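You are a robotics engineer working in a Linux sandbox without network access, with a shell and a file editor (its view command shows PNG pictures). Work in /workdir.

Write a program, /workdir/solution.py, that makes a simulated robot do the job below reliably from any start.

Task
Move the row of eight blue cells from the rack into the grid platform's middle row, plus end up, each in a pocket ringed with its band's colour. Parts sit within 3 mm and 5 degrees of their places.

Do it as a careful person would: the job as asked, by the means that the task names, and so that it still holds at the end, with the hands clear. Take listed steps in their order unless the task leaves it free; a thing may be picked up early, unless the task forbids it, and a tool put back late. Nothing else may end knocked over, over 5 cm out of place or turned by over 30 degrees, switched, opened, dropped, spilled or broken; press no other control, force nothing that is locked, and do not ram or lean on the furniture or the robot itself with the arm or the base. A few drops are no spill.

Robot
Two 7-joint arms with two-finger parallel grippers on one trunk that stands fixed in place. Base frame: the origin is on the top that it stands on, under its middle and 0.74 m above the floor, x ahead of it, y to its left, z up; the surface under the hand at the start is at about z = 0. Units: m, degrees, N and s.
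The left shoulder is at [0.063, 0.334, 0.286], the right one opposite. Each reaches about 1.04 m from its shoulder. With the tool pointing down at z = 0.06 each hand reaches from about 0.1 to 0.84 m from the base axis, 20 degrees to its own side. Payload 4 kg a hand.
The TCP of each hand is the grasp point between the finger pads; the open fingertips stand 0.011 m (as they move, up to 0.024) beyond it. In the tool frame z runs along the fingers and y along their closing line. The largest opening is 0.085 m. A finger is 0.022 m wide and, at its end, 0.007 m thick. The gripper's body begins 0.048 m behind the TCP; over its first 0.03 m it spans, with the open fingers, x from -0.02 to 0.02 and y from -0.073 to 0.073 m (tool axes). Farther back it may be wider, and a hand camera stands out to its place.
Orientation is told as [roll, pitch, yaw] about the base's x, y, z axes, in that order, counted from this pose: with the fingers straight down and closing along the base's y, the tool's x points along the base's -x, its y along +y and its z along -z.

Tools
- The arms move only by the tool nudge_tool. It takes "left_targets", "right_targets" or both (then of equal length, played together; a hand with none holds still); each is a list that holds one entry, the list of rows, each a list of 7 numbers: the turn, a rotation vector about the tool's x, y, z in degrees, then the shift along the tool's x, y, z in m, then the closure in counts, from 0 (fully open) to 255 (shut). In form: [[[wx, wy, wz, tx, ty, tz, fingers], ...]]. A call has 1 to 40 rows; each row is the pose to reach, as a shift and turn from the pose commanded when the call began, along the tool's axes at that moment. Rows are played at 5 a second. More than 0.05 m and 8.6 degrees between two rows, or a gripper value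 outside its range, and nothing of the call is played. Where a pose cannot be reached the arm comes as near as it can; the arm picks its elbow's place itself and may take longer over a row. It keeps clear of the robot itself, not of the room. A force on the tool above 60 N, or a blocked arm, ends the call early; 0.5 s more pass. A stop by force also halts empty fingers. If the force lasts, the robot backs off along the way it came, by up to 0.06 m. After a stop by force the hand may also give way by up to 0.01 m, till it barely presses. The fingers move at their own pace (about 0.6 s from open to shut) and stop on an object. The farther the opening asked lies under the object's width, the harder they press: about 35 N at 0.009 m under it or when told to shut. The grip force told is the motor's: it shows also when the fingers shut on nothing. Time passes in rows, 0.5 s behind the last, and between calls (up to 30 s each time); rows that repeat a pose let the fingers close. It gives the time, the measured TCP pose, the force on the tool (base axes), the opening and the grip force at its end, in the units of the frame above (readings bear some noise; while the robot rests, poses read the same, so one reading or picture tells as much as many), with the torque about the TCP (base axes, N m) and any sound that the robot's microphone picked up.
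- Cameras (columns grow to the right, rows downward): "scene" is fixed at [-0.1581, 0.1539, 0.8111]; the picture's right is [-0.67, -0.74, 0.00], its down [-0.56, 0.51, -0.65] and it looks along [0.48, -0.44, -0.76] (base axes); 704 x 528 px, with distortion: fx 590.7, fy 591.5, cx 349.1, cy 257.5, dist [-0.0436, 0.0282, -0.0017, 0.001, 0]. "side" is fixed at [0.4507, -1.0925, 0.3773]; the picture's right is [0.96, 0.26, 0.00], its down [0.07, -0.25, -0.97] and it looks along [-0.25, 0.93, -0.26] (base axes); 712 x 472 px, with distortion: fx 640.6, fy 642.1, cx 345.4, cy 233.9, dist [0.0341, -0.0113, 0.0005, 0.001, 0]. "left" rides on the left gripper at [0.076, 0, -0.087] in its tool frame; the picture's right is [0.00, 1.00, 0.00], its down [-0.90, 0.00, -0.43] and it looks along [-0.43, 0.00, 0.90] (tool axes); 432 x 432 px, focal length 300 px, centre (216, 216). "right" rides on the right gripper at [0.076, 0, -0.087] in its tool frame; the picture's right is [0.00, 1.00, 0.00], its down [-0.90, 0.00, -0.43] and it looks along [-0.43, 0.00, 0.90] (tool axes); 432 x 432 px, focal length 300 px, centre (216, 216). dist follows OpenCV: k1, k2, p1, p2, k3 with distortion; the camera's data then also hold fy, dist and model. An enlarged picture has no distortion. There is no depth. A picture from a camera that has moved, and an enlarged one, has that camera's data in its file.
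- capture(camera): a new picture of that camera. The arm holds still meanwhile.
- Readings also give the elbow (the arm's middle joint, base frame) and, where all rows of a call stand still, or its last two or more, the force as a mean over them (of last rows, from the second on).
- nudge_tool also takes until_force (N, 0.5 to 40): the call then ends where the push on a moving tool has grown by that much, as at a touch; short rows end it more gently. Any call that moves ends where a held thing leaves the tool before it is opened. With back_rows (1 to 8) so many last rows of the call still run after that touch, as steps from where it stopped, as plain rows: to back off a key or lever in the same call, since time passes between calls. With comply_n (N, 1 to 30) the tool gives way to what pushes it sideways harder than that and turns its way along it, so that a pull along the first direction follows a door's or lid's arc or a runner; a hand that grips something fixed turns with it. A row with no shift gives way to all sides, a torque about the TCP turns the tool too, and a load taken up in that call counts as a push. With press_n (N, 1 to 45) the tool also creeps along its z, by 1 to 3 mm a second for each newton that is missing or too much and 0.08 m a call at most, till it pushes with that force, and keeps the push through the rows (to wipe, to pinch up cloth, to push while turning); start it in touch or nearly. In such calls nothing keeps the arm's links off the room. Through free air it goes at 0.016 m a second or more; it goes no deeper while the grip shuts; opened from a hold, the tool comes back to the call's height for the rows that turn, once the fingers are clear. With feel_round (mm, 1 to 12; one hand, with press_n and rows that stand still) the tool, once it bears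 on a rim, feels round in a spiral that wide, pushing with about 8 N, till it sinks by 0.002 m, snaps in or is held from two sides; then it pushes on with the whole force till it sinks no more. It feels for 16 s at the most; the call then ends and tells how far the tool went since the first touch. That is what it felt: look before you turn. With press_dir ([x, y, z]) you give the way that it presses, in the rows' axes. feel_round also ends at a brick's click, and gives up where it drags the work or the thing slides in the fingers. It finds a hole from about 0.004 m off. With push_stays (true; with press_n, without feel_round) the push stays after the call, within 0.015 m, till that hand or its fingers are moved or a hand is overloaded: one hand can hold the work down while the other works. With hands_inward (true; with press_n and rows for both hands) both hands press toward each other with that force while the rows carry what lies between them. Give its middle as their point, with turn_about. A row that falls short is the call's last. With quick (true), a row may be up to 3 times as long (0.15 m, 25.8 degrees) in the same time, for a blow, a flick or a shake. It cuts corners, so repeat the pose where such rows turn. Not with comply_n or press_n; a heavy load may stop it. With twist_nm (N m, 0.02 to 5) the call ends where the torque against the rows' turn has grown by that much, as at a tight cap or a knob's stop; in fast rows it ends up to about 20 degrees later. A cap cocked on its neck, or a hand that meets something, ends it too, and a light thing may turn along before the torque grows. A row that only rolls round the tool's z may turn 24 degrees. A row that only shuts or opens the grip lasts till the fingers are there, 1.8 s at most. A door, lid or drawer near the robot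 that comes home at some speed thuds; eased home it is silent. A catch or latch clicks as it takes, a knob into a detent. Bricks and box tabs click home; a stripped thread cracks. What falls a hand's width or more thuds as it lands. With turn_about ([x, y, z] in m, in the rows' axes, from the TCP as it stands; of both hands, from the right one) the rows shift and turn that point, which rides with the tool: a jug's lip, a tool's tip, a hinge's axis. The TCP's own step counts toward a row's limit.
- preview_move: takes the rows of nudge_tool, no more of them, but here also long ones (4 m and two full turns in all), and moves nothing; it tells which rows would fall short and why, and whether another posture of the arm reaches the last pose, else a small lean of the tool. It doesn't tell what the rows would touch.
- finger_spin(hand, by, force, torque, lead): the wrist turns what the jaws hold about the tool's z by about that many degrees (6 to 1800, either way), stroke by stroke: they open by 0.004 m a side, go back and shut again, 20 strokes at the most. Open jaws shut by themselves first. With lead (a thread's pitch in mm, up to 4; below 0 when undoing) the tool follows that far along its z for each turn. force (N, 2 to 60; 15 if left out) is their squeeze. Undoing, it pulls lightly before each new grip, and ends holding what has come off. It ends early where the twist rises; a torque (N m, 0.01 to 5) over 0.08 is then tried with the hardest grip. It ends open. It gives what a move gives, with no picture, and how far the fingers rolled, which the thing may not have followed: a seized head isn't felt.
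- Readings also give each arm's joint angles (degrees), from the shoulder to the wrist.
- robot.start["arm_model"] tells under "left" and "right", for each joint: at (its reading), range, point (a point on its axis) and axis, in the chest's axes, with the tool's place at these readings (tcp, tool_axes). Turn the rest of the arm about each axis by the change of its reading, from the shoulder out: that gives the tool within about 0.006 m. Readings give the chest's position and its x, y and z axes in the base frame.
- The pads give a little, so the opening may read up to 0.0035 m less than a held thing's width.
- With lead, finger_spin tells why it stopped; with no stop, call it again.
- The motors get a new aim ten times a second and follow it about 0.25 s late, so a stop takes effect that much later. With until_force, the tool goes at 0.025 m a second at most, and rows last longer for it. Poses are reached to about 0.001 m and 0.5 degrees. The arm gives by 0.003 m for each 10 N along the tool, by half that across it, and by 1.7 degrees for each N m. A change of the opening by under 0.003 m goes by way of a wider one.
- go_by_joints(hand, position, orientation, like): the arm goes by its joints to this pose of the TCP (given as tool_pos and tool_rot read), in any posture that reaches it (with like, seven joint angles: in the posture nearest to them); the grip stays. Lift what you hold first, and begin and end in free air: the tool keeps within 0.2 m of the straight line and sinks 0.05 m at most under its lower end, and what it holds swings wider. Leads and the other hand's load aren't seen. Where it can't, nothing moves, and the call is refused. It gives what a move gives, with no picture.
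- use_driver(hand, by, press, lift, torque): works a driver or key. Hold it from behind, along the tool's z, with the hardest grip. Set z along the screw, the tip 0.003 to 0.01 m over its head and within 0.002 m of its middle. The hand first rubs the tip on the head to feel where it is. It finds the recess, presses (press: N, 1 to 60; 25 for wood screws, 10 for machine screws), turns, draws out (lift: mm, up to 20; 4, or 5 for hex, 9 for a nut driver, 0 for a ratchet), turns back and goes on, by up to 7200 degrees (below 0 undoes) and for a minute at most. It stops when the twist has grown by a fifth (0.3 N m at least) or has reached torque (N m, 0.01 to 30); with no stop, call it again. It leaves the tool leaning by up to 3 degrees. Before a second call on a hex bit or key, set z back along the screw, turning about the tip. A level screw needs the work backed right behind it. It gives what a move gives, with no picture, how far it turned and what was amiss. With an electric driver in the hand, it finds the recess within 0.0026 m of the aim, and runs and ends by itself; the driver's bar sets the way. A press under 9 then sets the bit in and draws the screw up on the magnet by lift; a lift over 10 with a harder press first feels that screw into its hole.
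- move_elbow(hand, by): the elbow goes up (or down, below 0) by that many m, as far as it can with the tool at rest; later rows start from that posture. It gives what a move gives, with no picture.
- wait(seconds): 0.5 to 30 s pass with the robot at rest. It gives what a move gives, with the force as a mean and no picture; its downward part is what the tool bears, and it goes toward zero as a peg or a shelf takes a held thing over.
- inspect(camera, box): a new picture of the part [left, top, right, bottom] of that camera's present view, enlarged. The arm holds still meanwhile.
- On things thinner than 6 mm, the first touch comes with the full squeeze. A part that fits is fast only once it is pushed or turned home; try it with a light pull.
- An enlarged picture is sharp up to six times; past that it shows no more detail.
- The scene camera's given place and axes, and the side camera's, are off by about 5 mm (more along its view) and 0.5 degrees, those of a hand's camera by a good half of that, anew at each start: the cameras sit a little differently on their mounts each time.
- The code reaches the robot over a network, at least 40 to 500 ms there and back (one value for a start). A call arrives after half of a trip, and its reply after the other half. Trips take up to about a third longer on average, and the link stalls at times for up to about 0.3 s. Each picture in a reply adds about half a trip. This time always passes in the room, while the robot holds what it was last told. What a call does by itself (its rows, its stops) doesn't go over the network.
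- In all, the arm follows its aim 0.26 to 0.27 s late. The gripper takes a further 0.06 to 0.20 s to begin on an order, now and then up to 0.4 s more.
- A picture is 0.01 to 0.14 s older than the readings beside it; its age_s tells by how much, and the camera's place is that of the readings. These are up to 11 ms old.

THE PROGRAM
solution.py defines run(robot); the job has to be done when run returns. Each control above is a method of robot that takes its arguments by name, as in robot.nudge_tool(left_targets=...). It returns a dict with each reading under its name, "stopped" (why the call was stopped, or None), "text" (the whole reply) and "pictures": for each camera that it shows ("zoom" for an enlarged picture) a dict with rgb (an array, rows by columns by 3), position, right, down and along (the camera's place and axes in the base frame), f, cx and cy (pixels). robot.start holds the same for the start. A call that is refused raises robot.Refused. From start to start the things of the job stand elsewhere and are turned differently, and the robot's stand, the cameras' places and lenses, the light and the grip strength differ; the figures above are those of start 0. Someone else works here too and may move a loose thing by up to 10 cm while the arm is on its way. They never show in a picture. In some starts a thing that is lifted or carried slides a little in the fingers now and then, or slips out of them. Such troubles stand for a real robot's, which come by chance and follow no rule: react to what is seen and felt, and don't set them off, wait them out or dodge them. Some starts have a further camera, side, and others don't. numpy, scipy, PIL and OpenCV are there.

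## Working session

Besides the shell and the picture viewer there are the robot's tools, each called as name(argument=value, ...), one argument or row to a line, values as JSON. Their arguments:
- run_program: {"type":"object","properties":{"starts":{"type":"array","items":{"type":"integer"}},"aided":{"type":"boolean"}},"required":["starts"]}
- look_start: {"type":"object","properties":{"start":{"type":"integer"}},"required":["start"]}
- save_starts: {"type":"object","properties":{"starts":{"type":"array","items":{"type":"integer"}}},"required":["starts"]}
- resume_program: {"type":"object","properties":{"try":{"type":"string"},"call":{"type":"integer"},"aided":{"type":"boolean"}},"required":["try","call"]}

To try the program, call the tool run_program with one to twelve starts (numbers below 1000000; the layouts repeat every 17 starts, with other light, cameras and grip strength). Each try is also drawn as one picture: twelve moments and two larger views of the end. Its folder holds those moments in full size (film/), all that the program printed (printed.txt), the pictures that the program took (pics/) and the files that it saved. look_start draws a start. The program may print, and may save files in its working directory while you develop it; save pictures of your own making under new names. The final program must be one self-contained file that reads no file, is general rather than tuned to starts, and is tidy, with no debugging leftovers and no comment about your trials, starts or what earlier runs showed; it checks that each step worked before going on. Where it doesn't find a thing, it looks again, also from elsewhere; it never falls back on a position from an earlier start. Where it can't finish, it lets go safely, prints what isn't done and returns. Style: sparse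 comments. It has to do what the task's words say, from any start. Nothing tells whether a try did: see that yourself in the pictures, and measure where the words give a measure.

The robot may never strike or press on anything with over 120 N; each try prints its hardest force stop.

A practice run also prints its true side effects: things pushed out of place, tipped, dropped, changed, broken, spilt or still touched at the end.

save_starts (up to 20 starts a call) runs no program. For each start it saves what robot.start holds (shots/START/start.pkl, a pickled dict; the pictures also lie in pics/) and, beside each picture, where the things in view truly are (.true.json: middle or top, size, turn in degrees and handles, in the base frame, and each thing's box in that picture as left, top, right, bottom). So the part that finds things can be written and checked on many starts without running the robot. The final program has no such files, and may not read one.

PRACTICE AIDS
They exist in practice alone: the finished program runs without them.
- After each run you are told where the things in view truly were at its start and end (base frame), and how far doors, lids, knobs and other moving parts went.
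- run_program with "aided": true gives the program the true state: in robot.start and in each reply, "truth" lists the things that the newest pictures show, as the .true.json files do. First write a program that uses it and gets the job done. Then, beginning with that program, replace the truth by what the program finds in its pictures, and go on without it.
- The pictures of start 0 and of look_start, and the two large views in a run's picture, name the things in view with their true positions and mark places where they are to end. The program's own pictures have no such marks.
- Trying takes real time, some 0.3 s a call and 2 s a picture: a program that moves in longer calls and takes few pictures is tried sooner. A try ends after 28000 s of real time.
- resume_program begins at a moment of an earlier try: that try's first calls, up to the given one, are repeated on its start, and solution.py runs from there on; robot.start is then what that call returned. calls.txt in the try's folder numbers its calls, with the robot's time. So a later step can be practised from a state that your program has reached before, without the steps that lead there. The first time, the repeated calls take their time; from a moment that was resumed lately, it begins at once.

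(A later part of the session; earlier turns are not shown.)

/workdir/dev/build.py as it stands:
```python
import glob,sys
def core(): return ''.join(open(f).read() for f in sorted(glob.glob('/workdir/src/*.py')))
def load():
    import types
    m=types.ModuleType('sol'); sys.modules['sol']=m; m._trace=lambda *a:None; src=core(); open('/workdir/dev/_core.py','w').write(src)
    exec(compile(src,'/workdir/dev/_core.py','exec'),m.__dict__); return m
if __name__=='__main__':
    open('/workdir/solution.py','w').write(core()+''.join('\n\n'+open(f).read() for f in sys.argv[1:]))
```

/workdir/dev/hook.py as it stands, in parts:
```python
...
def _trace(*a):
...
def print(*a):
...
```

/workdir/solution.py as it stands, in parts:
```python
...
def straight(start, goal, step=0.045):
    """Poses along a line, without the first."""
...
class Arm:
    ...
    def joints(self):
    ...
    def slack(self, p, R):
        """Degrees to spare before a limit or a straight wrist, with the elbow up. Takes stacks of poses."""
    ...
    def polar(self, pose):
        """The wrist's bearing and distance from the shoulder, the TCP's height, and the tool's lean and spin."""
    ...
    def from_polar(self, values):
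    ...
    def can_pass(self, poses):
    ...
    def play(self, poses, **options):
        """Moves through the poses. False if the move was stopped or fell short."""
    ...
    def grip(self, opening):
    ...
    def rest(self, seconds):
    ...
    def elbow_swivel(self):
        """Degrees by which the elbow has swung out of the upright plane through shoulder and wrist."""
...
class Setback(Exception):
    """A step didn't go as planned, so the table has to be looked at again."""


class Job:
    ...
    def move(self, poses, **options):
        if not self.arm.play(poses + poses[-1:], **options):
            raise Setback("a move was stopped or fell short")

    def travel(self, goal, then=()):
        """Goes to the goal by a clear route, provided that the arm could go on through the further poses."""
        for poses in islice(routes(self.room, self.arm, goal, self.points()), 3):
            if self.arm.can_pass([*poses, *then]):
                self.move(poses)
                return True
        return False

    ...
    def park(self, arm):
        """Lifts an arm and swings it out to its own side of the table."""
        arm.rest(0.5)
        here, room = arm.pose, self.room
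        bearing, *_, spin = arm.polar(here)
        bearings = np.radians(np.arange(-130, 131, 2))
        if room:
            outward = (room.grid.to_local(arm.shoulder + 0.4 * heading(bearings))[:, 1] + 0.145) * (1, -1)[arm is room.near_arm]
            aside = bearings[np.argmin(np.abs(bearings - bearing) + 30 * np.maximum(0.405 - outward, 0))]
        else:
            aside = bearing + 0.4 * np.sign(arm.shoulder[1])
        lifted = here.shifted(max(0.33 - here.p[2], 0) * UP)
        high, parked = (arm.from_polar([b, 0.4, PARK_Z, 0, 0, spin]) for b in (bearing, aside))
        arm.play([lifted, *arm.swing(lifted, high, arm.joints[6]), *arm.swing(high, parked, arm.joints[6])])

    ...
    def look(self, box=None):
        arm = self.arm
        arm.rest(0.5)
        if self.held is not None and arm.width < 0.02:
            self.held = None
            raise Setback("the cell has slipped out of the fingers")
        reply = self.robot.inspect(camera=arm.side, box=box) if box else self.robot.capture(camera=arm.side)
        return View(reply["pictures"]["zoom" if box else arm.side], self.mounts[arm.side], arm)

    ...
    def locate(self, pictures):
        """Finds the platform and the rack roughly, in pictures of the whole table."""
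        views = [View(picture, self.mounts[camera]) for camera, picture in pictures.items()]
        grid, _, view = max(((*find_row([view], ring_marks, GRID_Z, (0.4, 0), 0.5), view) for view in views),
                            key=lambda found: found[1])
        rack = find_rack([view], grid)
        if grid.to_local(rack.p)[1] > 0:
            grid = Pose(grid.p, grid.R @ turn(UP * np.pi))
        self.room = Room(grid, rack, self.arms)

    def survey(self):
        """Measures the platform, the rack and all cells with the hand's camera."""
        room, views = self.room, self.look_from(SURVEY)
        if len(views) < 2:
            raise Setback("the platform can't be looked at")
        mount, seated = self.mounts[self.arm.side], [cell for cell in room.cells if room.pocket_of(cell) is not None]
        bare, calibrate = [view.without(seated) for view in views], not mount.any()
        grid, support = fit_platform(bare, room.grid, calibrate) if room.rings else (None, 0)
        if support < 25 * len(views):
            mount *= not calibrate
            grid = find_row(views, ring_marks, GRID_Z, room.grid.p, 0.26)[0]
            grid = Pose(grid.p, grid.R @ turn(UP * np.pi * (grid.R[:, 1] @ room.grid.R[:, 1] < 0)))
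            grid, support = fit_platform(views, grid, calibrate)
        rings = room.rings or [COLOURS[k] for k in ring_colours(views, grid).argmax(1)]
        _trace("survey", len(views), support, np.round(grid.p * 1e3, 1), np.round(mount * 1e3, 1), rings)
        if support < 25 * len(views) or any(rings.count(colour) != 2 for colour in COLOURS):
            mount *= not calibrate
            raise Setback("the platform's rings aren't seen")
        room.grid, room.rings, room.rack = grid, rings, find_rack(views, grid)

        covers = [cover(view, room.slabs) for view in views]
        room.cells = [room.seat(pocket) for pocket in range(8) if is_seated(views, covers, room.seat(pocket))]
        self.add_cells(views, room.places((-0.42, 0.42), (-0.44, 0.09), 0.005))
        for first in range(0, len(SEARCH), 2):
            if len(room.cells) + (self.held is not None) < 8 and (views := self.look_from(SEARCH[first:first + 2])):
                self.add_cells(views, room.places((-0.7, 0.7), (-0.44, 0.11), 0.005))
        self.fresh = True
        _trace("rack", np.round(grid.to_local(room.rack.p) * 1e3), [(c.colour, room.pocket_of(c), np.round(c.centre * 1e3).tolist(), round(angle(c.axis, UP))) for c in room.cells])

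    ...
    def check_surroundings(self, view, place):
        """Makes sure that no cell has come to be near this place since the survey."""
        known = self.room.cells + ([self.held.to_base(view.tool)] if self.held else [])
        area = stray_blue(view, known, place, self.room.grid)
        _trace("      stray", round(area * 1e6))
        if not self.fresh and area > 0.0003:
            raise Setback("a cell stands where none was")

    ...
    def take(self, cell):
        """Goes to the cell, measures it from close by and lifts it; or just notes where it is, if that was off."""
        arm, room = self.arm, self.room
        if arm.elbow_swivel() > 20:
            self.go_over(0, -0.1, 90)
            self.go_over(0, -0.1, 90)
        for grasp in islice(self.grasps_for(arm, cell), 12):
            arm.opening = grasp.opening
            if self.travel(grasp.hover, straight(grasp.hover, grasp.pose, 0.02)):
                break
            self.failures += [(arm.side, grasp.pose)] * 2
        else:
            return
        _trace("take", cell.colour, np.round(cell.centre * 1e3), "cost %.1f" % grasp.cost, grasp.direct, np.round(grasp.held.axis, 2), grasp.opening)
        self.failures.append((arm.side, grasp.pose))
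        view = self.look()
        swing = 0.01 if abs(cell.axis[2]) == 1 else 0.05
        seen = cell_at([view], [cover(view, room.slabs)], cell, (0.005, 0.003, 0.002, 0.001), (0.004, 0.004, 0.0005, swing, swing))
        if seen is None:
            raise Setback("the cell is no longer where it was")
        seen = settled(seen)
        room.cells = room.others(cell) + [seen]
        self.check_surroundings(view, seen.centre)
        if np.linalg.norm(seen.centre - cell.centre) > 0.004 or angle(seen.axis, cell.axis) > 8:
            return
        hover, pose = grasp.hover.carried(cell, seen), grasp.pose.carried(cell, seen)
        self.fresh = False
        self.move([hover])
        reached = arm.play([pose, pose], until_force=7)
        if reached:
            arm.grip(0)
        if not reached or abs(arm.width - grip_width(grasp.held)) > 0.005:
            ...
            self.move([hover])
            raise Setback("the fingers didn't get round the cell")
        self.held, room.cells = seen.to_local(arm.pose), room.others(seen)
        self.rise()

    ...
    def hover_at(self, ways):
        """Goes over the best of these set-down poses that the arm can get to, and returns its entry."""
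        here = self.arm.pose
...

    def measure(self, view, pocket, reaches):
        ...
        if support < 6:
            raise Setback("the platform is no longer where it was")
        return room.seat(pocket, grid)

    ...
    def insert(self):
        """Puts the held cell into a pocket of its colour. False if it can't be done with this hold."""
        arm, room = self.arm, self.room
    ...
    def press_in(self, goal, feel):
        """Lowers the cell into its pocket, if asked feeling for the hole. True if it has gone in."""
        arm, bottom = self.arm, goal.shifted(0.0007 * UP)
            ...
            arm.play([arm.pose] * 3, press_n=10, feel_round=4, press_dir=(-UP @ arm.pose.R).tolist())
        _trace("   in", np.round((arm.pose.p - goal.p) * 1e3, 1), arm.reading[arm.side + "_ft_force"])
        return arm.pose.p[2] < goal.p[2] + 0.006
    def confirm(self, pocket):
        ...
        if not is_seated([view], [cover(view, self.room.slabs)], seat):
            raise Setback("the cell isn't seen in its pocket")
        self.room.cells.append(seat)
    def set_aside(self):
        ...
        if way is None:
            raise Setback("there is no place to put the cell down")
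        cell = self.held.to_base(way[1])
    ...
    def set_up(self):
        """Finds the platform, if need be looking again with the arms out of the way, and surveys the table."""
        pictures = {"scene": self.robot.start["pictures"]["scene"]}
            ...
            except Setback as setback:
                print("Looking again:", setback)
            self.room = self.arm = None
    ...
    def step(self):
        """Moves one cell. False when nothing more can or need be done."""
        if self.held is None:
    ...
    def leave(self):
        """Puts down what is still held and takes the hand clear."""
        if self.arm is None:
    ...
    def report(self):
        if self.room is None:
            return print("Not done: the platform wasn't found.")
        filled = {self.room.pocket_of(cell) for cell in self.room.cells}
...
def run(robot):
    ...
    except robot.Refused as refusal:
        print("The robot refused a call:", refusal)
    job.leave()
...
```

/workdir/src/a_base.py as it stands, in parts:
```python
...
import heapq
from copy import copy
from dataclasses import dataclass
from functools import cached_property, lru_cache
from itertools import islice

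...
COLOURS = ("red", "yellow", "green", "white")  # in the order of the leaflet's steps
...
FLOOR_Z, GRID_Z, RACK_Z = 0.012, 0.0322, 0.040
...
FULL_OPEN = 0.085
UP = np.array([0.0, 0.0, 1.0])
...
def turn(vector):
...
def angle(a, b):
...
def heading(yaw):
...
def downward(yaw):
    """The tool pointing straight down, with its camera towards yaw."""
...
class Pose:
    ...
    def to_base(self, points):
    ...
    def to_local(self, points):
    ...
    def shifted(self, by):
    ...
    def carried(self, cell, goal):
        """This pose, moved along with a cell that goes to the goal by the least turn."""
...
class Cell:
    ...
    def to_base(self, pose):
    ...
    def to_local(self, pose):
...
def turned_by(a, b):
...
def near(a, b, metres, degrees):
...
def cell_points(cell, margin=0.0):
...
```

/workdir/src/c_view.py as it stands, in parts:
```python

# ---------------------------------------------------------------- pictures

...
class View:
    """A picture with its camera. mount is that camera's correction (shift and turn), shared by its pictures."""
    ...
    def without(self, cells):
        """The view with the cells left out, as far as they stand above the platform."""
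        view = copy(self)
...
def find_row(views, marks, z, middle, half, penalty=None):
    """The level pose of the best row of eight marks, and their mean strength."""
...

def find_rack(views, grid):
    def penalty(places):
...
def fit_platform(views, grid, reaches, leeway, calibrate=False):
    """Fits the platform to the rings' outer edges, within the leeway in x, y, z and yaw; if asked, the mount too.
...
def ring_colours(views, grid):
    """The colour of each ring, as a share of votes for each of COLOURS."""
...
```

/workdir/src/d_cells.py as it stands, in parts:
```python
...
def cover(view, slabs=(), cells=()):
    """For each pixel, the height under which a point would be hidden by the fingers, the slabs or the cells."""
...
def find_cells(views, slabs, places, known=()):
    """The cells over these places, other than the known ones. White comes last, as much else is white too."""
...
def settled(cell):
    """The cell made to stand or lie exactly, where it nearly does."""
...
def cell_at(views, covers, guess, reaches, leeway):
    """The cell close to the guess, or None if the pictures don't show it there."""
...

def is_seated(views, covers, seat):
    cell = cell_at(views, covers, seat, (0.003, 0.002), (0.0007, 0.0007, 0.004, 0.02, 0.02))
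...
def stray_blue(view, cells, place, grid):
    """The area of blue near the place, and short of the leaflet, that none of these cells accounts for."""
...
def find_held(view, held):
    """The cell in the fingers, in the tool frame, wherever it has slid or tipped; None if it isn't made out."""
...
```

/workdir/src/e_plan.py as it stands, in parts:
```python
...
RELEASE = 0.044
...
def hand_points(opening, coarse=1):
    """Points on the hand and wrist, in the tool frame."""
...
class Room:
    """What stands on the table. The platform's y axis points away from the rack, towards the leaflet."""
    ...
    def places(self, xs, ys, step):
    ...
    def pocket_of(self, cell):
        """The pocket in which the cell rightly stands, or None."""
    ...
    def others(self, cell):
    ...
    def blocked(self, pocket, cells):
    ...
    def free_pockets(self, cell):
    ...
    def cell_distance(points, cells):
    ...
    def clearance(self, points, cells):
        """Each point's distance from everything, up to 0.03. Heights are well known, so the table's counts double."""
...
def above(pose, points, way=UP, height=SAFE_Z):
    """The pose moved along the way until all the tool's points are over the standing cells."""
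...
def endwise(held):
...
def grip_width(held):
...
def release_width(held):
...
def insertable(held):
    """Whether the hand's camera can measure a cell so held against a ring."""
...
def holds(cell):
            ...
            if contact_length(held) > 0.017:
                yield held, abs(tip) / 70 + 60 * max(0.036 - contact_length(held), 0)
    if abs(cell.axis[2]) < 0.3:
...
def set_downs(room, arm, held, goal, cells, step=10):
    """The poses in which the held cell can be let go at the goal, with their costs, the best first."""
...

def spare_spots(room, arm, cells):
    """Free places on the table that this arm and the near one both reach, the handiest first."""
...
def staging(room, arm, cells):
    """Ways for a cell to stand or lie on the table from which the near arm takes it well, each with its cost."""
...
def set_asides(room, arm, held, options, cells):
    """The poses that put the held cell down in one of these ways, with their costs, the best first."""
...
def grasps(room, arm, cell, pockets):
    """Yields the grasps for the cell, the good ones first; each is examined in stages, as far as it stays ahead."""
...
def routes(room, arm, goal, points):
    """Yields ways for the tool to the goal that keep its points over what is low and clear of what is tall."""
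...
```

```bash
cd /workdir && cat > src/f_job.py <<'E'


# ---------------------------------------------------------------- the job

STEPS = 45
LOOK_Z, PARK_Z = 0.30, 0.42
OVER_RIM = (GRID_Z - FLOOR_Z + 0.005) * UP
ROUGH, SLIGHT = (0.006, 0.004, 0.0025, 0.0015), (0.002, 0.002, 0.0005, 0.005)  # reaches and leeway for fit_platform
# Where to look on the platform's axes, x counted away from the arm; where the camera should face; from how high.
MIDDLE = (0, -0.1, 90, LOOK_Z)
SURVEY = [(0.13, -0.13, 90, LOOK_Z), (0.13, -0.13, 10, LOOK_Z), (-0.14, -0.16, 20, LOOK_Z), (-0.13, -0.13, 120, LOOK_Z)]
CLOSE_UPS = [(-0.04, 0, 140, 0.15), (0.08, 0, 0, 0.15)]
SEARCH = [(-0.3, -0.1), (0.33, -0.08), (0.3, -0.3), (0.05, -0.32), (0.0, -0.02), (0.52, -0.15), (-0.45, -0.2)]


class Setback(Exception):
    """A step didn't go as planned, so the table has to be looked at again."""


class Job:
    def __init__(self, robot):
        self.robot = robot
        self.arms = [Arm(robot, side) for side in ("left", "right")]
        self.mounts = defaultdict(lambda: np.zeros(6))
        self.room = self.arm = self.held = None
        self.fresh = False  # the table was surveyed, and nothing has been touched since
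        self.failures = []  # arm, pose and cell of each grasp that came to nothing
        self.alarms = []  # places at which something unexpected was seen

    # -- moving

    def points(self):
        if self.held is None:
            return hand_points(self.arm.opening, 2)
        load = cell_points(self.held)
        return np.vstack([hand_points(grip_width(self.held), 2), load, load + 0.012 * UP])

    def check_grip(self):
        if self.held is not None and abs(self.arm.width - grip_width(self.held)) > 0.008:
            self.held = None
            raise Setback("the cell has slipped out of the fingers")

    def move(self, poses, **options):
        arrived = self.arm.play(poses + poses[-1:], **options)
        self.check_grip()
        if not arrived:
            raise Setback("a move was stopped or fell short")

    def travel(self, goal, then=()):
        """Goes to the goal by a clear route, provided that the arm could go on through the further poses."""
        for poses in islice(routes(self.room, self.arm, goal, self.points()), 3):
            if self.arm.can_pass([*poses, *then]):
                self.move(poses)
                return True
        return False

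    def rise(self):
        self.move([above(self.arm.pose, self.points())])

    def park(self, arm):
        """Lifts an arm and swings it out to its own side of the table."""
        arm.rest(0.5)
        here, room = arm.pose, self.room
        bearing, *_, spin = arm.polar(here)
        if room:
            bearings, sign = np.radians(np.arange(-130, 131, 2)), -1 if arm is room.near_arm else 1
            outward = sign * (room.grid.to_local(arm.shoulder + 0.4 * heading(bearings))[:, 1] + 0.145)
            aside = bearings[np.argmin(np.abs(bearings - bearing) + 30 * np.maximum(0.405 - outward, 0))]
        else:
            aside = bearing + 0.4 * np.sign(arm.shoulder[1])
        lifted = here.shifted(max(0.33 - here.p[2], 0) * UP)
        high, parked = (arm.from_polar([b, 0.4, PARK_Z, 0, 0, spin]) for b in (bearing, aside))
        arm.play([lifted, *arm.swing(lifted, high, arm.joints[6]), *arm.swing(high, parked, arm.joints[6])])

    def change_to(self, arm):
        if self.arm:
            self.go_over(*MIDDLE)
        self.park(self.arms[arm is self.arms[0]])
        arm.rest(0.5)
        self.arm = arm

    def go_over(self, x, y, yaw, z):
        """Brings the hand's camera over a place by the platform, facing as nearly that way as the arm allows."""
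        arm, room = self.arm, self.room
        away = np.array([-np.sign(room.grid.to_local(arm.shoulder)[0]), 1, 1])
        ways = (heading(np.radians(yaw + np.array(sorted(range(-180, 180, 10), key=abs)))) * away) @ room.grid.R.T
        p = room.grid.to_base(away * [x, y, z]) + 0.55 * (z - 0.19) * ways
        R = np.array([downward(np.arctan2(way[1], way[0])) for way in ways])
        clear = room.clearance(p[:, None] + self.points() @ R.transpose(0, 2, 1), []).min(1) > 0.02
        goals = [Pose(p[k], R[k]) for k in np.flatnonzero(clear & (arm.slack(p, R) > 12))[:6:2]]
        twisted = arm.elbow_swivel() > 20 and min(arm.pose.p[2], z) > LOOK_Z - 0.02
        return twisted and any(map(arm.go_elbow_up, goals)) or any(map(self.travel, goals))

    # -- looking

    def look(self):
        arm = self.arm
        arm.rest(0.5)
        self.check_grip()
        return View(self.robot.capture(camera=arm.side)["pictures"][arm.side], self.mounts[arm.side], arm)

    def look_from(self, stops):
        views = []
        for stop in stops:
            if self.go_over(*stop):
                view = self.look()
                views.append(view.without([self.held.to_base(view.tool)] if self.held else []))
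        return views

    def locate(self, pictures):
        """Finds the platform and the rack roughly, in pictures of the whole table."""
        views = [View(picture, self.mounts[camera]) for camera, picture in pictures.items()]
        grid, _, view = max(((*find_row([view], ring_marks, GRID_Z, (0.4, 0), 0.5), view) for view in views),
                            key=lambda found: found[1])
        rack = find_rack([view], grid)
        if grid.to_local(rack.p)[1] > 0:
            grid = Pose(grid.p, grid.R @ turn(UP * np.pi))
        self.room = Room(grid, rack, self.arms)

    def fit_rings(self, views, grid, leeway, calibrate=False):
        """Fits the platform to the views. False if they don't bear it out."""
        if len(views) < 2:
            return False
        bare = [view.without(self.room.cells) for view in views]
        grid, support = fit_platform(bare, grid, ROUGH, leeway, calibrate)
        _trace("rings", self.arm.side, len(views), support, np.round(grid.p * 1e3, 1), np.round(views[0].mount * 1e3, 1))
        if support < 22 * len(views):
            return False
        self.room.grid = grid
        return True

    def calibrate(self, views, grid, leeway):
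        """Fits the mount of the hand's camera to the rings, in these views and then also in some from close by."""
        if not (self.fit_rings(views, grid, leeway, True)
                and self.fit_rings(views + self.look_from(CLOSE_UPS), self.room.grid, leeway, True)):
            self.mounts[self.arm.side][:] = 0
            raise Setback("the platform's rings aren't seen")

    def survey(self):
        """Measures the platform, the rack and all cells with the hand's camera."""
        room, views = self.room, self.look_from(SURVEY)
        if len(views) < 2:
            raise Setback("the platform can't be looked at")
        if not room.rings:
            self.calibrate(views, find_platform(views, room.grid), (0.01, 0.01, 0, 0.02))
            rings = [COLOURS[k] for k in ring_colours(views, room.grid).argmax(1)]
            if any(rings.count(colour) != 2 for colour in COLOURS):
                raise Setback("the rings' colours aren't clear")
            room.rings = rings
        elif not (self.fit_rings(views, room.grid, SLIGHT) or self.fit_rings(views, find_platform(views, room.grid), SLIGHT)):
            raise Setback("the platform's rings aren't seen")
        room.rack = find_rack(views, room.grid)
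        covers = [cover(view, room.slabs) for view in views]
        room.cells = [room.seat(pocket) for pocket in range(8) if is_seated(views, covers, room.seat(pocket))]
        self.add_cells(views, room.places((-0.42, 0.42), (-0.44, 0.09), 0.005))
        for x, y in SEARCH:
            if self.missing() and (views := self.look_from([(x, y, yaw, LOOK_Z) for yaw in (90, 0)])):
                self.add_cells(views, room.places((-0.7, 0.7), (-0.44, 0.11), 0.005))
        self.fresh = True
        _trace("rack", np.round(room.grid.to_local(room.rack.p) * 1e3), " ".join("%s%s" % (c.colour[0], room.pocket_of(c) if room.pocket_of(c) is not None else str(np.int32(np.round([*c.centre * 1e3, angle(c.axis, UP)])))) for c in room.cells))

    def missing(self):
        """The colours of which fewer than two cells are accounted for."""
        colours = [cell.colour for cell in [*self.room.cells, self.held] if cell]
        return [colour for colour in COLOURS if colours.count(colour) < 2]

    def add_cells(self, views, places):
        room = self.room
        if self.missing():
            for cell in map(settled, find_cells(views, room.slabs, places, room.cells)):
                if cell.colour in self.missing() and room.cell_distance(cell.centre[None], room.cells)[0] > 0.008:
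                    room.cells.append(cell)

    def check_surroundings(self, view, place):
        """Makes sure that no cell has come to be near this place since the survey."""
        known = self.room.cells + ([self.held.to_base(view.tool)] if self.held else [])
        _trace("      stray", round(stray_blue(view, known, place, self.room.grid) * 1e6))
        if (stray_blue(view, known, place, self.room.grid) > 0.0003
                and all(np.linalg.norm(place - alarm) > 0.02 for alarm in self.alarms)):
            self.alarms.append(place)
            raise Setback("a cell stands where none was")

    # -- taking a cell

    def rank(self, cell):
        """Cells go in the leaflet's order, except that one which gives trouble is put off."""
        tries = sum(np.linalg.norm(cell.centre - other.centre) < 0.015 for _, _, other in self.failures)
        return tries // 5, COLOURS.index(cell.colour)

    def loose_cells(self):
        """The cells still to be moved, but for those that only wait for a pocket."""
        room = self.room
        return [cell for cell in room.cells if room.pocket_of(cell) is None
                and (room.free_pockets(cell) or any(room.blocked(pocket, [cell]) for pocket in range(8)))]

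    def grasps_for(self, arm, cell):
        """The far arm only fetches a cell to where the near arm can take it."""
        room = self.room
        for grasp in grasps(room, arm, cell, room.free_pockets(cell) if arm is room.near_arm else []):
            if sum(near(grasp.pose, pose, 0.012, 12) for other, pose, _ in self.failures if other is arm) < 2:
                yield grasp

    def choose(self):
        """The arm and the cell to go on with: the easiest way in the first rank that has any."""
        for _, group in groupby(sorted(self.loose_cells(), key=self.rank), self.rank):
            cells, options = list(group), []
            for extra, arm in ((0, self.room.near_arm), (3, self.room.far_arm)):
                if all(cost > 9 for cost, _, _ in options):
                    options += [(grasp.cost + extra, arm, cell)
                                for cell in cells for grasp in islice(self.grasps_for(arm, cell), 1)]
            if options:
                return min(options, key=lambda option: option[0])[1:]
        return None, None

    def take(self, cell):
        """Goes to the cell, measures it from close by and lifts it; or just notes where it is, if that was off."""
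        arm, room = self.arm, self.room
        for _ in range(2):
            if arm.elbow_swivel() > 20:
                self.go_over(*MIDDLE)
        for grasp in islice(self.grasps_for(arm, cell), 12):
            arm.opening = grasp.opening
            self.failures.append((arm, grasp.pose, cell))
            if self.travel(grasp.hover, straight(grasp.hover, grasp.pose, 0.02)):
                break
            self.failures.append((arm, grasp.pose, cell))
        else:
            return
        _trace("take", arm.side, cell.colour, np.round(cell.centre * 1e3), "cost %.1f" % grasp.cost, grasp.direct, np.round(grasp.held.axis, 2), grasp.opening)
        view = self.look()
        seen = find_again(view, room.slabs, cell)
        if seen is None:
            raise Setback("the cell is no longer where it was")
        room.cells = room.others(cell) + [seen]
        self.check_surroundings(view, seen.centre)
        if np.linalg.norm(seen.centre - cell.centre) > 0.004 or angle(seen.axis, cell.axis) > 8:
            return
        hover, pose = grasp.hover.carried(cell, seen), grasp.pose.carried(cell, seen)
        self.fresh = False
        self.move([hover])
        reached = arm.play([pose, pose], until_force=7)
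        if reached:
            arm.grip(0)
        if not reached or abs(arm.width - grip_width(grasp.held)) > 0.005:
            arm.grip(grasp.opening)
            self.move([hover])
            raise Setback("the fingers didn't get round the cell")
        self.held, room.cells = seen.to_local(arm.pose), room.others(seen)
        self.held.centre[1] = 0
        self.rise()
        self.failures.pop()

    # -- putting it down

    def let_go(self):
        self.arm.grip(release_width(self.held))
        self.held, self.fresh = None, False
        self.rise()

    def hover_at(self, ways):
        """Goes over the best of these set-down poses that the arm can get to, and returns its entry."""
        here = self.arm.pose
        for way in sorted(ways, key=lambda way: way[0] + turned_by(way[1], here) / 300)[:10]:
            hover = above(way[1], self.points())
            if self.travel(hover, straight(hover, way[1], 0.02)):
                return way
        return None

    def aim(self, view, pocket, reaches):
        """Measures the held cell and its pocket in one picture. Returns the pose that seats it, or None."""
        room, held = self.room, find_held(view, self.held)
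        if held is None:
            return None
        self.held, cell = held, held.to_base(view.tool)
        grid, support = fit_platform([view.without([*room.cells, cell])], room.grid, reaches, SLIGHT)
        _trace("      platform", support, np.round((room.seat(pocket, grid).centre - room.seat(pocket).centre) * 1e3, 2))
        if support < 6:
            raise Setback("the platform is no longer where it was")
        return view.tool.carried(cell, room.seat(pocket, grid))

    def line_up(self, pocket, planned):
        """Brings the held cell just over its pocket, by sight.

        Returns the pose that seats it; None if the cell isn't made out, or has slid so that the hand has no room.
        """
        room, view = self.room, self.look()
        goal = self.aim(view, pocket, (0.004, 0.002, 0.0012))
        if goal is not None:
            self.check_surroundings(view, room.seat(pocket).centre)
        for step in range(4):
            if goal is None or not (near(goal, planned, 0.004, 4) or has_room(room, self.arm, goal)):
                return None
            _trace("   aim", pocket, np.round((goal.p - self.arm.pose.p) * 1e3, 2), "%.2f" % turned_by(goal, self.arm.pose))
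            if step == 3 or near(goal.shifted(OVER_RIM), self.arm.pose, 0.0013, 1.5):
                return goal
            if not near(goal.shifted(OVER_RIM), self.arm.pose, 0.005, 5):
                self.move([above(goal, self.points())])
            self.move([goal.shifted(OVER_RIM)], until_force=7)
            goal = self.aim(self.look(), pocket, (0.002, 0.0012, 0.0012))

    def insert(self):
        """Puts the held cell into a pocket of its colour. False if it can't be done with this hold."""
        room = self.room
        for attempt in range(3):
            pockets = room.free_pockets(self.held) if insertable(self.held) else []
            way = self.hover_at([(cost + pocket / 4, pose, pocket) for pocket in pockets
                                 for cost, pose in set_downs(room, self.arm, self.held, room.seat(pocket), room.cells)])
            if way is None:
                return False
            _, planned, pocket = way
            goal = self.line_up(pocket, planned)
            if goal is not None and self.press_in(goal, feel=attempt > 0):
                self.let_go()
                self.confirm(pocket)
                return True
            self.rise()
        return False

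    def press_in(self, goal, feel):
        """Lowers the cell into its pocket, if asked feeling for the hole. True if it has gone in."""
        arm = self.arm
        arm.play([goal.shifted(OVER_RIM), goal.shifted(0.0005 * UP)], until_force=12)
        if feel and arm.pose.p[2] > goal.p[2] + 0.012:
            arm.play([arm.pose] * 3, press_n=10, feel_round=4, press_dir=(-UP @ arm.pose.R).tolist())
        _trace("   in", np.round((arm.pose.p - goal.p) * 1e3, 1), arm.reading[arm.side + "_ft_force"])
        self.check_grip()
        return arm.pose.p[2] < goal.p[2] + 0.006

    def confirm(self, pocket):
        view, seat = self.look(), self.room.seat(pocket)
        if not is_seated([view], [cover(view, self.room.slabs)], seat):
            raise Setback("the cell isn't seen in its pocket")
        self.room.cells.append(seat)

    def set_aside(self):
        """Puts the held cell down on the table, so that the near arm can take it anew."""
        arm, room = self.arm, self.room
        for _ in range(3):
            way = self.hover_at(set_asides(room, arm, self.held, staging(room, arm, room.cells), room.cells))
            if way is None:
                raise Setback("there is no place to put the cell down")
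            pose, view, planned = way[1], self.look(), self.held.to_base(way[1])
            self.held = not endwise(self.held) and find_held(view, self.held) or self.held
            self.check_surroundings(view, planned.centre)
            corrected = pose.carried(self.held.to_base(pose), planned)
            if near(corrected, pose, 0.004, 4):
                break
        _trace("aside", np.round(planned.centre * 1e3), np.round(planned.axis, 2))
        self.move([above(corrected, self.points())])
        arm.play([corrected.shifted(-0.003 * UP)], until_force=4)
        _trace("   down", np.round((arm.pose.p - corrected.p) * 1e3, 1))
        self.let_go()
        room.cells.append(planned)

    # -- the whole

    def set_up(self):
        """Finds the platform, if need be looking again with the arms out of the way, and surveys the table."""
        pictures = {"scene": self.robot.start["pictures"]["scene"]}
        for _ in range(3):
            try:
                self.locate(pictures)
                self.change_to(self.room.near_arm)
                return self.survey()
            except Setback as setback:
                print("Looking again:", setback)
            self.room = self.arm = None
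            self.mounts.clear()
            for arm in self.arms:
                self.park(arm)
            pictures = {camera: self.robot.capture(camera=camera)["pictures"][camera]
                        for camera in self.robot.start["pictures"]}

    def start_afresh(self):
        """Gets clear, lets things come to rest and surveys the table, with the near arm if the far one is empty."""
        self.arm.rest(2)
        self.check_grip()
        self.rise()
        if self.held is None:
            self.arm.opening = FULL_OPEN
            if self.arm is self.room.far_arm:
                self.change_to(self.room.near_arm)
        self.survey()

    def step(self):
        """Moves one cell. False when nothing more can or need be done."""
        if self.held is None:
            arm, cell = self.choose()
            if cell is None:
                if self.fresh:
                    return False
                self.start_afresh()
                return True
            if arm is not self.arm:
                self.change_to(arm)
            if not self.mounts[arm.side].any():
                self.calibrate(self.look_from(SURVEY), self.room.grid, np.zeros(4))
            self.take(cell)
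        if self.held is not None and not (self.arm is self.room.near_arm and self.insert()):
            self.set_aside()
            self.start_afresh()
        return True

    def work(self):
        self.set_up()
        upset = False
        for _ in range(STEPS if self.room else 0):
            try:
                if upset:
                    self.start_afresh()
                upset = False
                if not self.step():
                    break
            except Setback as setback:
                print("Looking again:", setback)
                upset = True

    def leave(self):
        """Puts down what is still held and takes the hand clear."""
        if self.arm is None:
            return
        if self.held is not None:
            with suppress(Setback):
                self.set_aside()
        if self.held is not None:
            self.arm.play([self.arm.pose.shifted(-self.arm.pose.p[2] * UP)], until_force=4)
            self.arm.grip(release_width(self.held))
        self.arm.play([self.arm.pose.shifted(max(0.2 - self.arm.pose.p[2], 0) * UP)])

    def report(self):
        if self.room is None:
            return print("Not done: the platform wasn't found.")
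        filled = {self.room.pocket_of(cell) for cell in self.room.cells}
        empty = [colour for pocket, colour in enumerate(self.room.rings) if pocket not in filled]
        print(f"Not done: no cell in these pockets: {', '.join(empty)}." if empty else "Done: all eight cells are in place.")


def run(robot):
    job = Job(robot)
    try:
        job.work()
    except robot.Refused as refusal:
        print("The robot refused a call:", refusal)
    job.leave()
    job.report()
E
python3 - <<'E'
def sub(f,a,b,n=1):
    s=open(f).read(); assert s.count(a)==n,(f,a,s.count(a)); open(f,'w').write(s.replace(a,b))
sub('src/a_base.py','from copy import copy\n','from collections import defaultdict\nfrom contextlib import suppress\nfrom copy import copy\n')
sub('src/a_base.py','import islice','import groupby, islice')
sub('src/c_view.py','def find_rack(','''def find_platform(views, guess):
    grid = find_row(views, ring_marks, GRID_Z, guess.p, 0.26)[0]
    return Pose(grid.p, grid.R @ turn(UP * np.pi * (grid.R[:, 1] @ guess.R[:, 1] < 0)))


def find_rack(''')
sub('src/d_cells.py','def is_seated(','''def find_again(view, slabs, cell):
    """The cell, measured anew in a close view at the height that it is known to have; None if it has gone."""
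    covers, swing = [cover(view, slabs)], 0.01 if abs(cell.axis[2]) == 1 else 0.05
    for shift in (np.zeros(3), *0.007 * heading(np.arange(6) * np.pi / 3)):
        seen = cell_at([view], covers, Cell(cell.centre + shift, cell.axis, cell.colour), (0.005, 0.003, 0.002, 0.001),
                       (0.004, 0.004, 0.0005, swing, swing))
        if seen is not None:
            return settled(seen)
    return None


def is_seated(''')
sub('src/e_plan.py','def spare_spots(','''def has_room(room, arm, pose):
    """Whether the arm can take this pose and let go of a cell there."""
    return arm.slack(pose.p, pose.R) > 0 and room.clearance(pose.to_base(hand_points(RELEASE)), room.cells).min() > 0.003


def spare_spots(''')
sub('src/e_plan.py','yield held, abs(tip) / 70 + 60','yield held, abs(tip) / 70 + 0.6 * (tip > 30) + 60')
sub('dev/replay.py','''        m=re.match(r"survey \\d+ \\d+ \\[(.*?)\\] \\[(.*?)\\]",l)
        if m and cam in mounts and not mounts[cam].any():''','''        m=re.match(r"rings \\w+ \\d+ \\d+ \\[(.*?)\\] \\[(.*?)\\]",l)
        if m and cam in mounts:''')
E
cat > dev/brief.sh <<'E'
#!/bin/bash
# high-level lines of a trace, with the calls that were stopped
grep -v -E "^   #[0-9]+ (wait|capture|inspect)|every row is in reach" $1/trace.txt | awk '!/^   #/ || /stopped|short|reach|REFUSED|leant|sound|slid|left the/' | awk '/^rings/{skip=8;print;next} skip>0 && /cell_at/{skip--; s=s" "$(NF-1)"/"$NF; if(skip==0){print "   seats"s; s=""}; next} /^take/{skip=0} {print}'
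E
python3 dev/build.py dev/hook.py && python3 -m pyflakes solution.py 2>&1 | head; python3 -c "import ast;ast.parse(open('solution.py').read())"
```

```text
python3.13: No module named pyflakes
```

run_program(
  starts=[15,0],
  aided=true,
)

```text
start 15: the program ran to its end; ended at 792 s after 428 calls; force stops 0; side effects: none; picture: runs/010_start15/film.png
truly, at the start (base frame, m): green-banded cell middle [0.161, -0.062, 0.047], turned -120.0 degrees; red-banded cell middle [0.361, -0.204, 0.035], turned -54.0 degrees; white-banded cell middle [0.037, -0.075, 0.016], turned -75.0 degrees; yellow-banded cell middle [0.293, -0.058, 0.047], turned -117.0 degrees; white-banded cell middle [0.417, -0.08, 0.044], turned 167.0 degrees; red-banded cell middle [0.46, -0.205, 0.035], turned -137.0 degrees; green-banded cell middle [0.269, -0.207, 0.035], turned -132.0 degrees; yellow-banded cell middle [0.53, -0.189, 0.035], turned 51.0 degrees; leaflet middle [0.427, 0.228, 0.133], turned -1.0 degrees; red tape roll middle [0.7, 0.28, 0.007], turned 0.0 degrees; yellow tape roll middle [0.785, 0.28, 0.007], turned 0.0 degrees; green tape roll middle [0.74, 0.365, 0.007], turned 0.0 degrees; cell rack middle [0.3, -0.13, 0.02], turned 0.0 degrees; white tape roll middle [0.825, 0.365, 0.007], turned 0.0 degrees
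truly, at the end (base frame, m): green-banded cell middle [0.322, 0.025, 0.047], turned -175.0 degrees; red-banded cell middle [0.189, 0.025, 0.047], turned -116.0 degrees; white-banded cell middle [0.454, 0.025, 0.047], turned 10.0 degrees; yellow-banded cell middle [0.278, 0.025, 0.047], turned -78.0 degrees; white-banded cell middle [0.409, 0.025, 0.047], turned 157.0 degrees; red-banded cell middle [0.146, 0.025, 0.047], turned -146.0 degrees; green-banded cell middle [0.366, 0.026, 0.047], turned -165.0 degrees; yellow-banded cell middle [0.234, 0.024, 0.047], turned 47.0 degrees; cell rack middle [0.3, -0.131, 0.02], turned 0.0 degrees; leaflet middle [0.427, 0.228, 0.133], turned -1.0 degrees
Looking again: the cell has slipped out of the fingers
Looking again: a move was stopped or fell short
Looking again: the cell is no longer where it was
Looking again: the cell is no longer where it was
Looking again: the platform is no longer where it was
Done: all eight cells are in place.
real 1115 cpu 113

start 0: the program ran to its end; ended at 547 s after 348 calls; force stops 0; side effects: none; picture: runs/010_start0/film.png
truly, at the start (base frame, m): green-banded cell middle [0.031, -0.098, 0.016], turned 70.0 degrees; red-banded cell middle [0.211, -0.288, 0.035], turned 54.0 degrees; white-banded cell middle [0.081, -0.185, 0.035], turned -144.0 degrees; yellow-banded cell middle [0.346, -0.425, 0.035], turned 93.0 degrees; white-banded cell middle [0.16, -0.226, 0.035], turned 92.0 degrees; red-banded cell middle [0.33, -0.206, 0.047], turned -110.0 degrees; green-banded cell middle [0.216, -0.087, 0.047], turned 68.0 degrees; yellow-banded cell middle [0.257, -0.38, 0.016], turned -33.0 degrees; leaflet middle [0.558, 0.054, 0.133], turned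 -53.0 degrees; cell rack middle [0.262, -0.233, 0.02], turned -45.0 degrees; red tape roll middle [0.834, -0.226, 0.007], turned -45.0 degrees
truly, at the end (base frame, m): green-banded cell middle [0.418, -0.17, 0.047], turned 66.0 degrees; red-banded cell middle [0.293, -0.046, 0.047], turned 16.0 degrees; white-banded cell middle [0.481, -0.232, 0.047], turned -129.0 degrees; yellow-banded cell middle [0.325, -0.077, 0.047], turned 44.0 degrees; white-banded cell middle [0.449, -0.202, 0.047], turned 6.0 degrees; red-banded cell middle [0.263, -0.014, 0.047], turned -114.0 degrees; green-banded cell middle [0.386, -0.139, 0.047], turned 11.0 degrees; yellow-banded cell middle [0.355, -0.108, 0.047], turned -168.0 degrees; cell rack middle [0.262, -0.233, 0.02], turned -45.0 degrees; leaflet middle [0.558, 0.054, 0.133], turned -53.0 degrees
Done: all eight cells are in place.
real 819 cpu 76
```

```bash
cd /workdir && bash dev/brief.sh runs/010_start15 | grep -v "^      held\|stray" | sed -E 's/\[[-0-9., ]{30,}\] //' | cut -c1-210 | head -150
```

```text
rings right 4 598 [298.4  23.6   0. ] [-2.4 -2.3  6.2 -4.8  0.5 -1.6]
rings right 6 954 [298.4  24.3   0. ] [-0.9 -1.5  5.5 -1.9 -2.8 -3.1]
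   seats 0.18/0.00 0.22/0.00 0.19/0.00 0.22/0.00 0.16/0.00 0.25/0.00 0.14/0.00 0.17/0.00
rack [  -0. -154.    0.] r[ 458 -205   35    0] r[ 360 -205   35    0] y[ 528 -190   35    0] g[ 267 -208   35    0] g[159 -63  47   0] y[292 -58  47   0] w[ 32 -76  16  90] w[416 -82  43  32]
take right red [ 458. -205.   35.] cost 0.2 True [-0. -0. -1.] 0.056
      cell_at red [ 458.5 -205.7   34.9] [-0.    -0.007  1.   ] moved [ 0.2 -0.2 -0.1] 0.66 0.66
      platform 99 [-0.14  0.22  0.  ]
   aim 0 [  -0.6    -1.75 -101.68] 0.25
      platform 67 [-0.2 -0.2  0. ]
   aim 0 [  1.39   0.62 -25.52] 0.18
      platform 66 [-0.23  0.02  0.  ]
   aim 0 [ -0.03   0.53 -25.29] 0.09
   in [0.6 0.5 0.5] [0.1, 0.1, -2.2]
      cell_at red [144.9  25.   46.7] [-0.01  -0.009  1.   ] moved [ 0.5  0.7 -0.3] 0.70 0.61
take right red [ 360. -205.   35.] cost 0.5 True [-0.17 -0.   -0.98] 0.056
      cell_at red [ 359.5 -205.2   34.7] [-0.001 -0.002  1.   ] moved [-0.1 -0.2 -0.3] 0.70 0.85
      platform 79 [-0.25  0.04 -0.  ]
   aim 1 [   0.85    0.11 -100.87] 0.37
      platform 58 [-0.46 -0.14  0.  ]
   aim 1 [ -0.54   0.6  -25.93] 0.18
   in [-0.8 -0.4  0.4] [-0.1, -0.4, -1.3]
      cell_at red [188.3  24.3  47.9] [-0.008 -0.006  1.   ] moved [-0.   0.1  0.9] 0.78 0.76
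take right yellow [ 528. -190.   35.] cost 0.1 True [-0. -0. -1.] 0.056
      cell_at yellow [ 528.6 -189.8   35.2] [0.001 0.002 1.   ] moved [0.1 0.  0.2] 0.79 0.74
      platform 78 [-0.04 -0.17 -0.  ]
   aim 2 [   2.98    0.64 -102.73] 0.50
      platform 60 [0.05 0.05 0.  ]
   aim 2 [  0.15   0.26 -24.69] 0.28
   in [ 0.3 -0.3  0.5] [-0.4, 1.1, -0.5]
      cell_at yellow [233.3  24.1  48.1] [-0.006 -0.014  1.   ] moved [ 1.  -0.1  1.1] 0.67 0.68
take right yellow [292. -58.  47.] cost 0.3 True [-0. -0. -1.] 0.056
      cell_at yellow [291.5 -58.2  46.9] [ 0.007 -0.004  1.   ] moved [-0.  -0.2  0.3] 0.73 0.63
      platform 65 [-0.   -0.05  0.  ]
   aim 3 [   1.16   -0.3  -101.54] 0.39
      platform 52 [ 0.27 -0.15  0.  ]
   aim 3 [ -0.71   0.88 -25.3 ] 0.59
   in [ 0.5  0.2 -0.3] [-0.2, 0.2, -0.2]
      cell_at yellow [276.3  24.4  48.1] [ 0.005 -0.012  1.   ] moved [-0.1  0.2  1.1] 0.73 0.55
take right green [159. -63.  47.] cost 0.4 True [-0.17 -0.   -0.98] 0.056
      cell_at green [159.5 -63.6  46.2] [-0.004 -0.004  1.   ] moved [ 0.2 -1.  -0.3] 0.60 0.70
      platform 85 [-0.28 -0.21  0.  ]
   aim 4 [-4.0000e-02  9.2000e-01 -1.0158e+02] 0.40
      platform 59 [-0.46 -0.12  0.  ]
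   aim 4 [ -0.2    0.46 -25.18] 0.07
   in [ 0.3 -0.4  0.7] [-0.5, 0.2, -1.0]
      cell_at green [320.7  23.9  46.9] [-0.012 -0.003  1.   ] moved [ 0.3 -0.4 -0.1] 0.83 0.80
take right green [ 267. -208.   35.] cost 0.6 True [-0.17 -0.   -0.98] 0.056
      cell_at green [ 266.9 -208.3   34.4] [-0.003 -0.002  1.   ] moved [-0.5 -0.2 -0.6] 0.71 0.83
      platform 86 [-0.12 -0.02  0.  ]
   aim 5 [  -0.25    0.16 -101.74] 0.24
      platform 59 [-0.67 -0.33 -0.  ]
   aim 5 [ -0.99  -0.14 -25.22] 0.16
   in [-0.   0.5  0.4] [0.5, -0.9, -0.8]
      cell_at green [364.4  24.6  47.1] [-0.009  0.005  1.   ] moved [0.  0.4 0.1] 0.83 0.82
take right white [416. -82.  43.] cost 1.6 True [-0.5  -0.   -0.87] 0.056
      cell_at white [415.5 -82.1  43.9] [-0.004 -0.546  0.838] moved [ 0.  -0.1  0.4] 0.90 0.85
Looking again: the cell has slipped out of the fingers
   #173 nudge r 2  t 310.1 [0.415, -0.0902, 0.1814] 0.0002 [-0.3, 0.0, 0.3] {'stopped': 'stopped in row 1 (right hand): the held thing left the tool; the commanded pose is now the measured one', 'stopped in row
Looking again: a move was stopped or fell short
rings right 4 318 [298.2  24.1  -0. ] [-0.9 -1.5  5.5 -1.9 -2.8 -3.1]
   seats 0.71/0.68 0.75/0.60 0.71/0.61 0.76/0.71 0.61/0.68 0.74/0.68 0.23/0.00 0.16/0.00
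rack [  -0. -156.    0.] r0 r1 y2 y3 g4 g5 w[ 32 -76  16  90] w[411 -61  35  48]
take right white [411. -61.  35.] cost 2.9 True [ 0.21 -0.   -0.98] 0.047
      cell_at white [411.3 -59.8  35.7] [0.015 0.696 0.718] moved [0.6 0.9 0.4] 0.83 0.07
      cell_at white [412.  -59.9  35.7] [-0.009  0.697  0.717] moved [-5.7  0.8  0.4] 0.83 0.06
      cell_at white [411.6 -59.4  35.7] [0.005 0.688 0.726] moved [-2.6 -4.7  0.3] 0.83 0.10
      cell_at white [410.9 -59.5  35.6] [0.028 0.689 0.724] moved [ 3.7 -4.8  0.3] 0.83 0.13
      cell_at white [410.4 -60.5  35.5] [0.041 0.705 0.708] moved [6.7 0.2 0.2] 0.69 0.12
      cell_at white [411.  -60.3  35.7] [0.023 0.704 0.71 ] moved [3.9 6.5 0.4] 0.83 0.06
      cell_at white [411.7 -60.3  35.7] [0.002 0.704 0.71 ] moved [-2.5  6.5  0.4] 0.83 0.06
Looking again: the cell is no longer where it was
rings right 4 321 [298.3  24.1  -0. ] [-0.9 -1.5  5.5 -1.9 -2.8 -3.1]
   seats 0.68/0.62 0.72/0.60 0.74/0.54 0.78/0.73 0.60/0.67 0.74/0.70 0.23/0.00 0.20/0.00
rack [  -0. -156.    0.] r0 r1 y2 y3 g4 g5 w[ 33 -77  16  90] w[411 -61  35  48]
take right white [411. -61.  35.] cost 2.8 True [ 0.21 -0.   -0.98] 0.047
      cell_at white [411.3 -59.9  35.8] [0.011 0.691 0.722] moved [0.5 1.  0.4] 0.83 0.08
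      cell_at white [411.9 -60.   35.8] [-0.01   0.692  0.722] moved [-5.9  0.9  0.4] 0.83 0.06
      cell_at white [411.5 -59.6  35.7] [0.003 0.684 0.729] moved [-2.8 -4.7  0.3] 0.83 0.11
      cell_at white [410.9 -59.5  35.7] [0.024 0.683 0.73 ] moved [ 3.6 -4.6  0.3] 0.83 0.14
      cell_at white [410.6 -59.8  35.8] [0.035 0.689 0.724] moved [6.8 1.2 0.4] 0.83 0.14
      cell_at white [411.  -60.2  35.8] [0.02  0.697 0.716] moved [3.7 6.7 0.5] 0.83 0.09
      cell_at white [411.6 -60.3  35.8] [0.001 0.698 0.716] moved [-2.7  6.7  0.4] 0.83 0.06
Looking again: the cell is no longer where it was
rings right 4 306 [298.3  24.1  -0. ] [-0.9 -1.5  5.5 -1.9 -2.8 -3.1]
   seats 0.69/0.60 0.76/0.58 0.70/0.61 0.77/0.76 0.59/0.68 0.73/0.68 0.22/0.00 0.18/0.00
rack [  -0. -156.    0.] r0 r1 y2 y3 g4 g5 w[ 32 -76  16  90] w[411 -61  35  48]
take right white [411. -61.  35.] cost 2.9 True [-0.79 -0.   -0.62] 0.056
      cell_at white [411.  -59.2  35.5] [0.014 0.719 0.695] moved [0.3 1.7 0.1] 0.80 0.86
      platform 63 [-1.05  0.98 -0.  ]
   aim 6 [  0.51   2.81 -98.32] 3.50
      platform 4 [-0.74  0.27  0.  ]
Looking again: the platform is no longer where it was
rings right 4 299 [298.5  24.1  -0. ] [-0.9 -1.5  5.5 -1.9 -2.8 -3.1]
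   seats 0.74/0.66 0.76/0.46 0.72/0.57 0.77/0.68 0.71/0.70 0.76/0.68 0.23/0.00 0.19/0.00
rack [  -0. -156.    0.] r0 r1 y2 y3 g4 g5 w[ 32 -76  16  90]
aside [ 499. -236.   35.] [0. 0. 1.]
   #276 nudge r 3 {'until_force': 4} t 513.2 [0.497, -0.2496, 0.0618] 0.0315 [-0.9, -0.3, -0.3] {'stopped': "stopped in row 3 (right hand): the force on the tool changed by as much as was asked; the commanded p
   down [0.5 1.1 1.9]
rings right 4 304 [298.3  24.1  -0. ] [-0.9 -1.5  5.5 -1.9 -2.8 -3.1]
   seats 0.69/0.63 0.74/0.64 0.72/0.57 0.74/0.73 0.63/0.67 0.72/0.71 0.23/0.00 0.17/0.00
rack [  -0. -156.    0.] r0 r1 y2 y3 g4 g5 w[ 32 -77  16  90] w[ 498 -236   35    0]
take right white [ 498. -236.   35.] cost 0.1 True [-0. -0. -1.] 0.056
      cell_at white [ 498.6 -235.3   35.4] [-0.    -0.002  1.   ] moved [0.2 0.9 0.4] 0.81 0.79
      platform 51 [ 0.11 -0.19  0.  ]
   aim 6 [   1.53    1.88 -103.17] 0.24
      platform 43 [-0.14 -0.11  0.  ]
   aim 6 [ -0.84   0.26 -24.75] 0.29
   in [-0.6  0.2  0.3] [0.6, 0.3, -0.7]
      cell_at white [408.5  24.2  48.9] [-0.005 -0.003  1.   ] moved [ 0.2 -0.   1.9] 0.76 0.69
rings left 4 206 [298.3  24.1   0. ] [ -0.3 -15.2  -2.6 -23.6   0.5  -9.8]
rings left 6 274 [298.3  24.1   0. ] [-0.4 -1.  -0.5 14.2  1.9 -7.4]
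take left white [ 32. -77.  16.] cost 8.5 False [0. 1. 0.] 0.085
      cell_at white [ 34.2 -75.2  16.2] [-0.964 -0.268 -0.007] moved [1.7 1.5 0.2] 0.59 0.87
aside [578. -76.  16.] [ 0.5  -0.87  0.  ]
   #364 nudge l 3 {'until_force': 4} t 678.3 [0.5756, -0.0763, 0.0241] 0.0704 [0.3, 0.2, -1.3] {'stopped': "stopped in row 3 (left hand): the force on the tool changed by as much as was asked; the commanded pos
   down [-0.7  0.5 -0.1]
rings right 4 258 [298.3  24.2  -0. ] [-0.9 -1.5  5.5 -1.9 -2.8 -3.1]
   seats 0.70/0.68 0.78/0.42 0.73/0.53 0.75/0.67 0.68/0.67 0.67/0.62 0.75/0.71 0.19/0.00
rack [  -0. -156.    0.] r0 y2 y3 g4 g5 w6 r1 w[577 -79  16  90]
take right white [577. -79.  16.] cost 2.7 True [-0.5  -0.   -0.87] 0.056
      cell_at white [576.2 -76.8  15.8] [ 0.494 -0.869 -0.016] moved [-1.1  1.8 -0.2] 0.70 0.85
      platform 75 [-0.17  0.07 -0.  ]
   aim 7 [   0.54    1.97 -101.17] 0.24
      platform 34 [-0.67  0.14  0.  ]
   aim 7 [ -0.31   0.44 -24.86] 0.49
   in [0.1 0.6 1.5] [0.8, 0.1, -0.1]
      cell_at white [451.8  24.6  48.7] [0.003 0.002 1.   ] moved [-0.5  0.2  1.7] 0.78 0.86
rings right 4 250 [298.2  24.1  -0. ] [-0.9 -1.5  5.5 -1.9 -2.8 -3.1]
   seats 0.74/0.68 0.78/0.59 0.71/0.57 0.79/0.74 0.66/0.67 0.68/0.61 0.72/0.65 0.78/0.69
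rack [   0. -156.    0.] r0 r1 y2 y3 g4 g5 w6 w7
Done: all eight cells are in place.
real 1115 cpu 113
```

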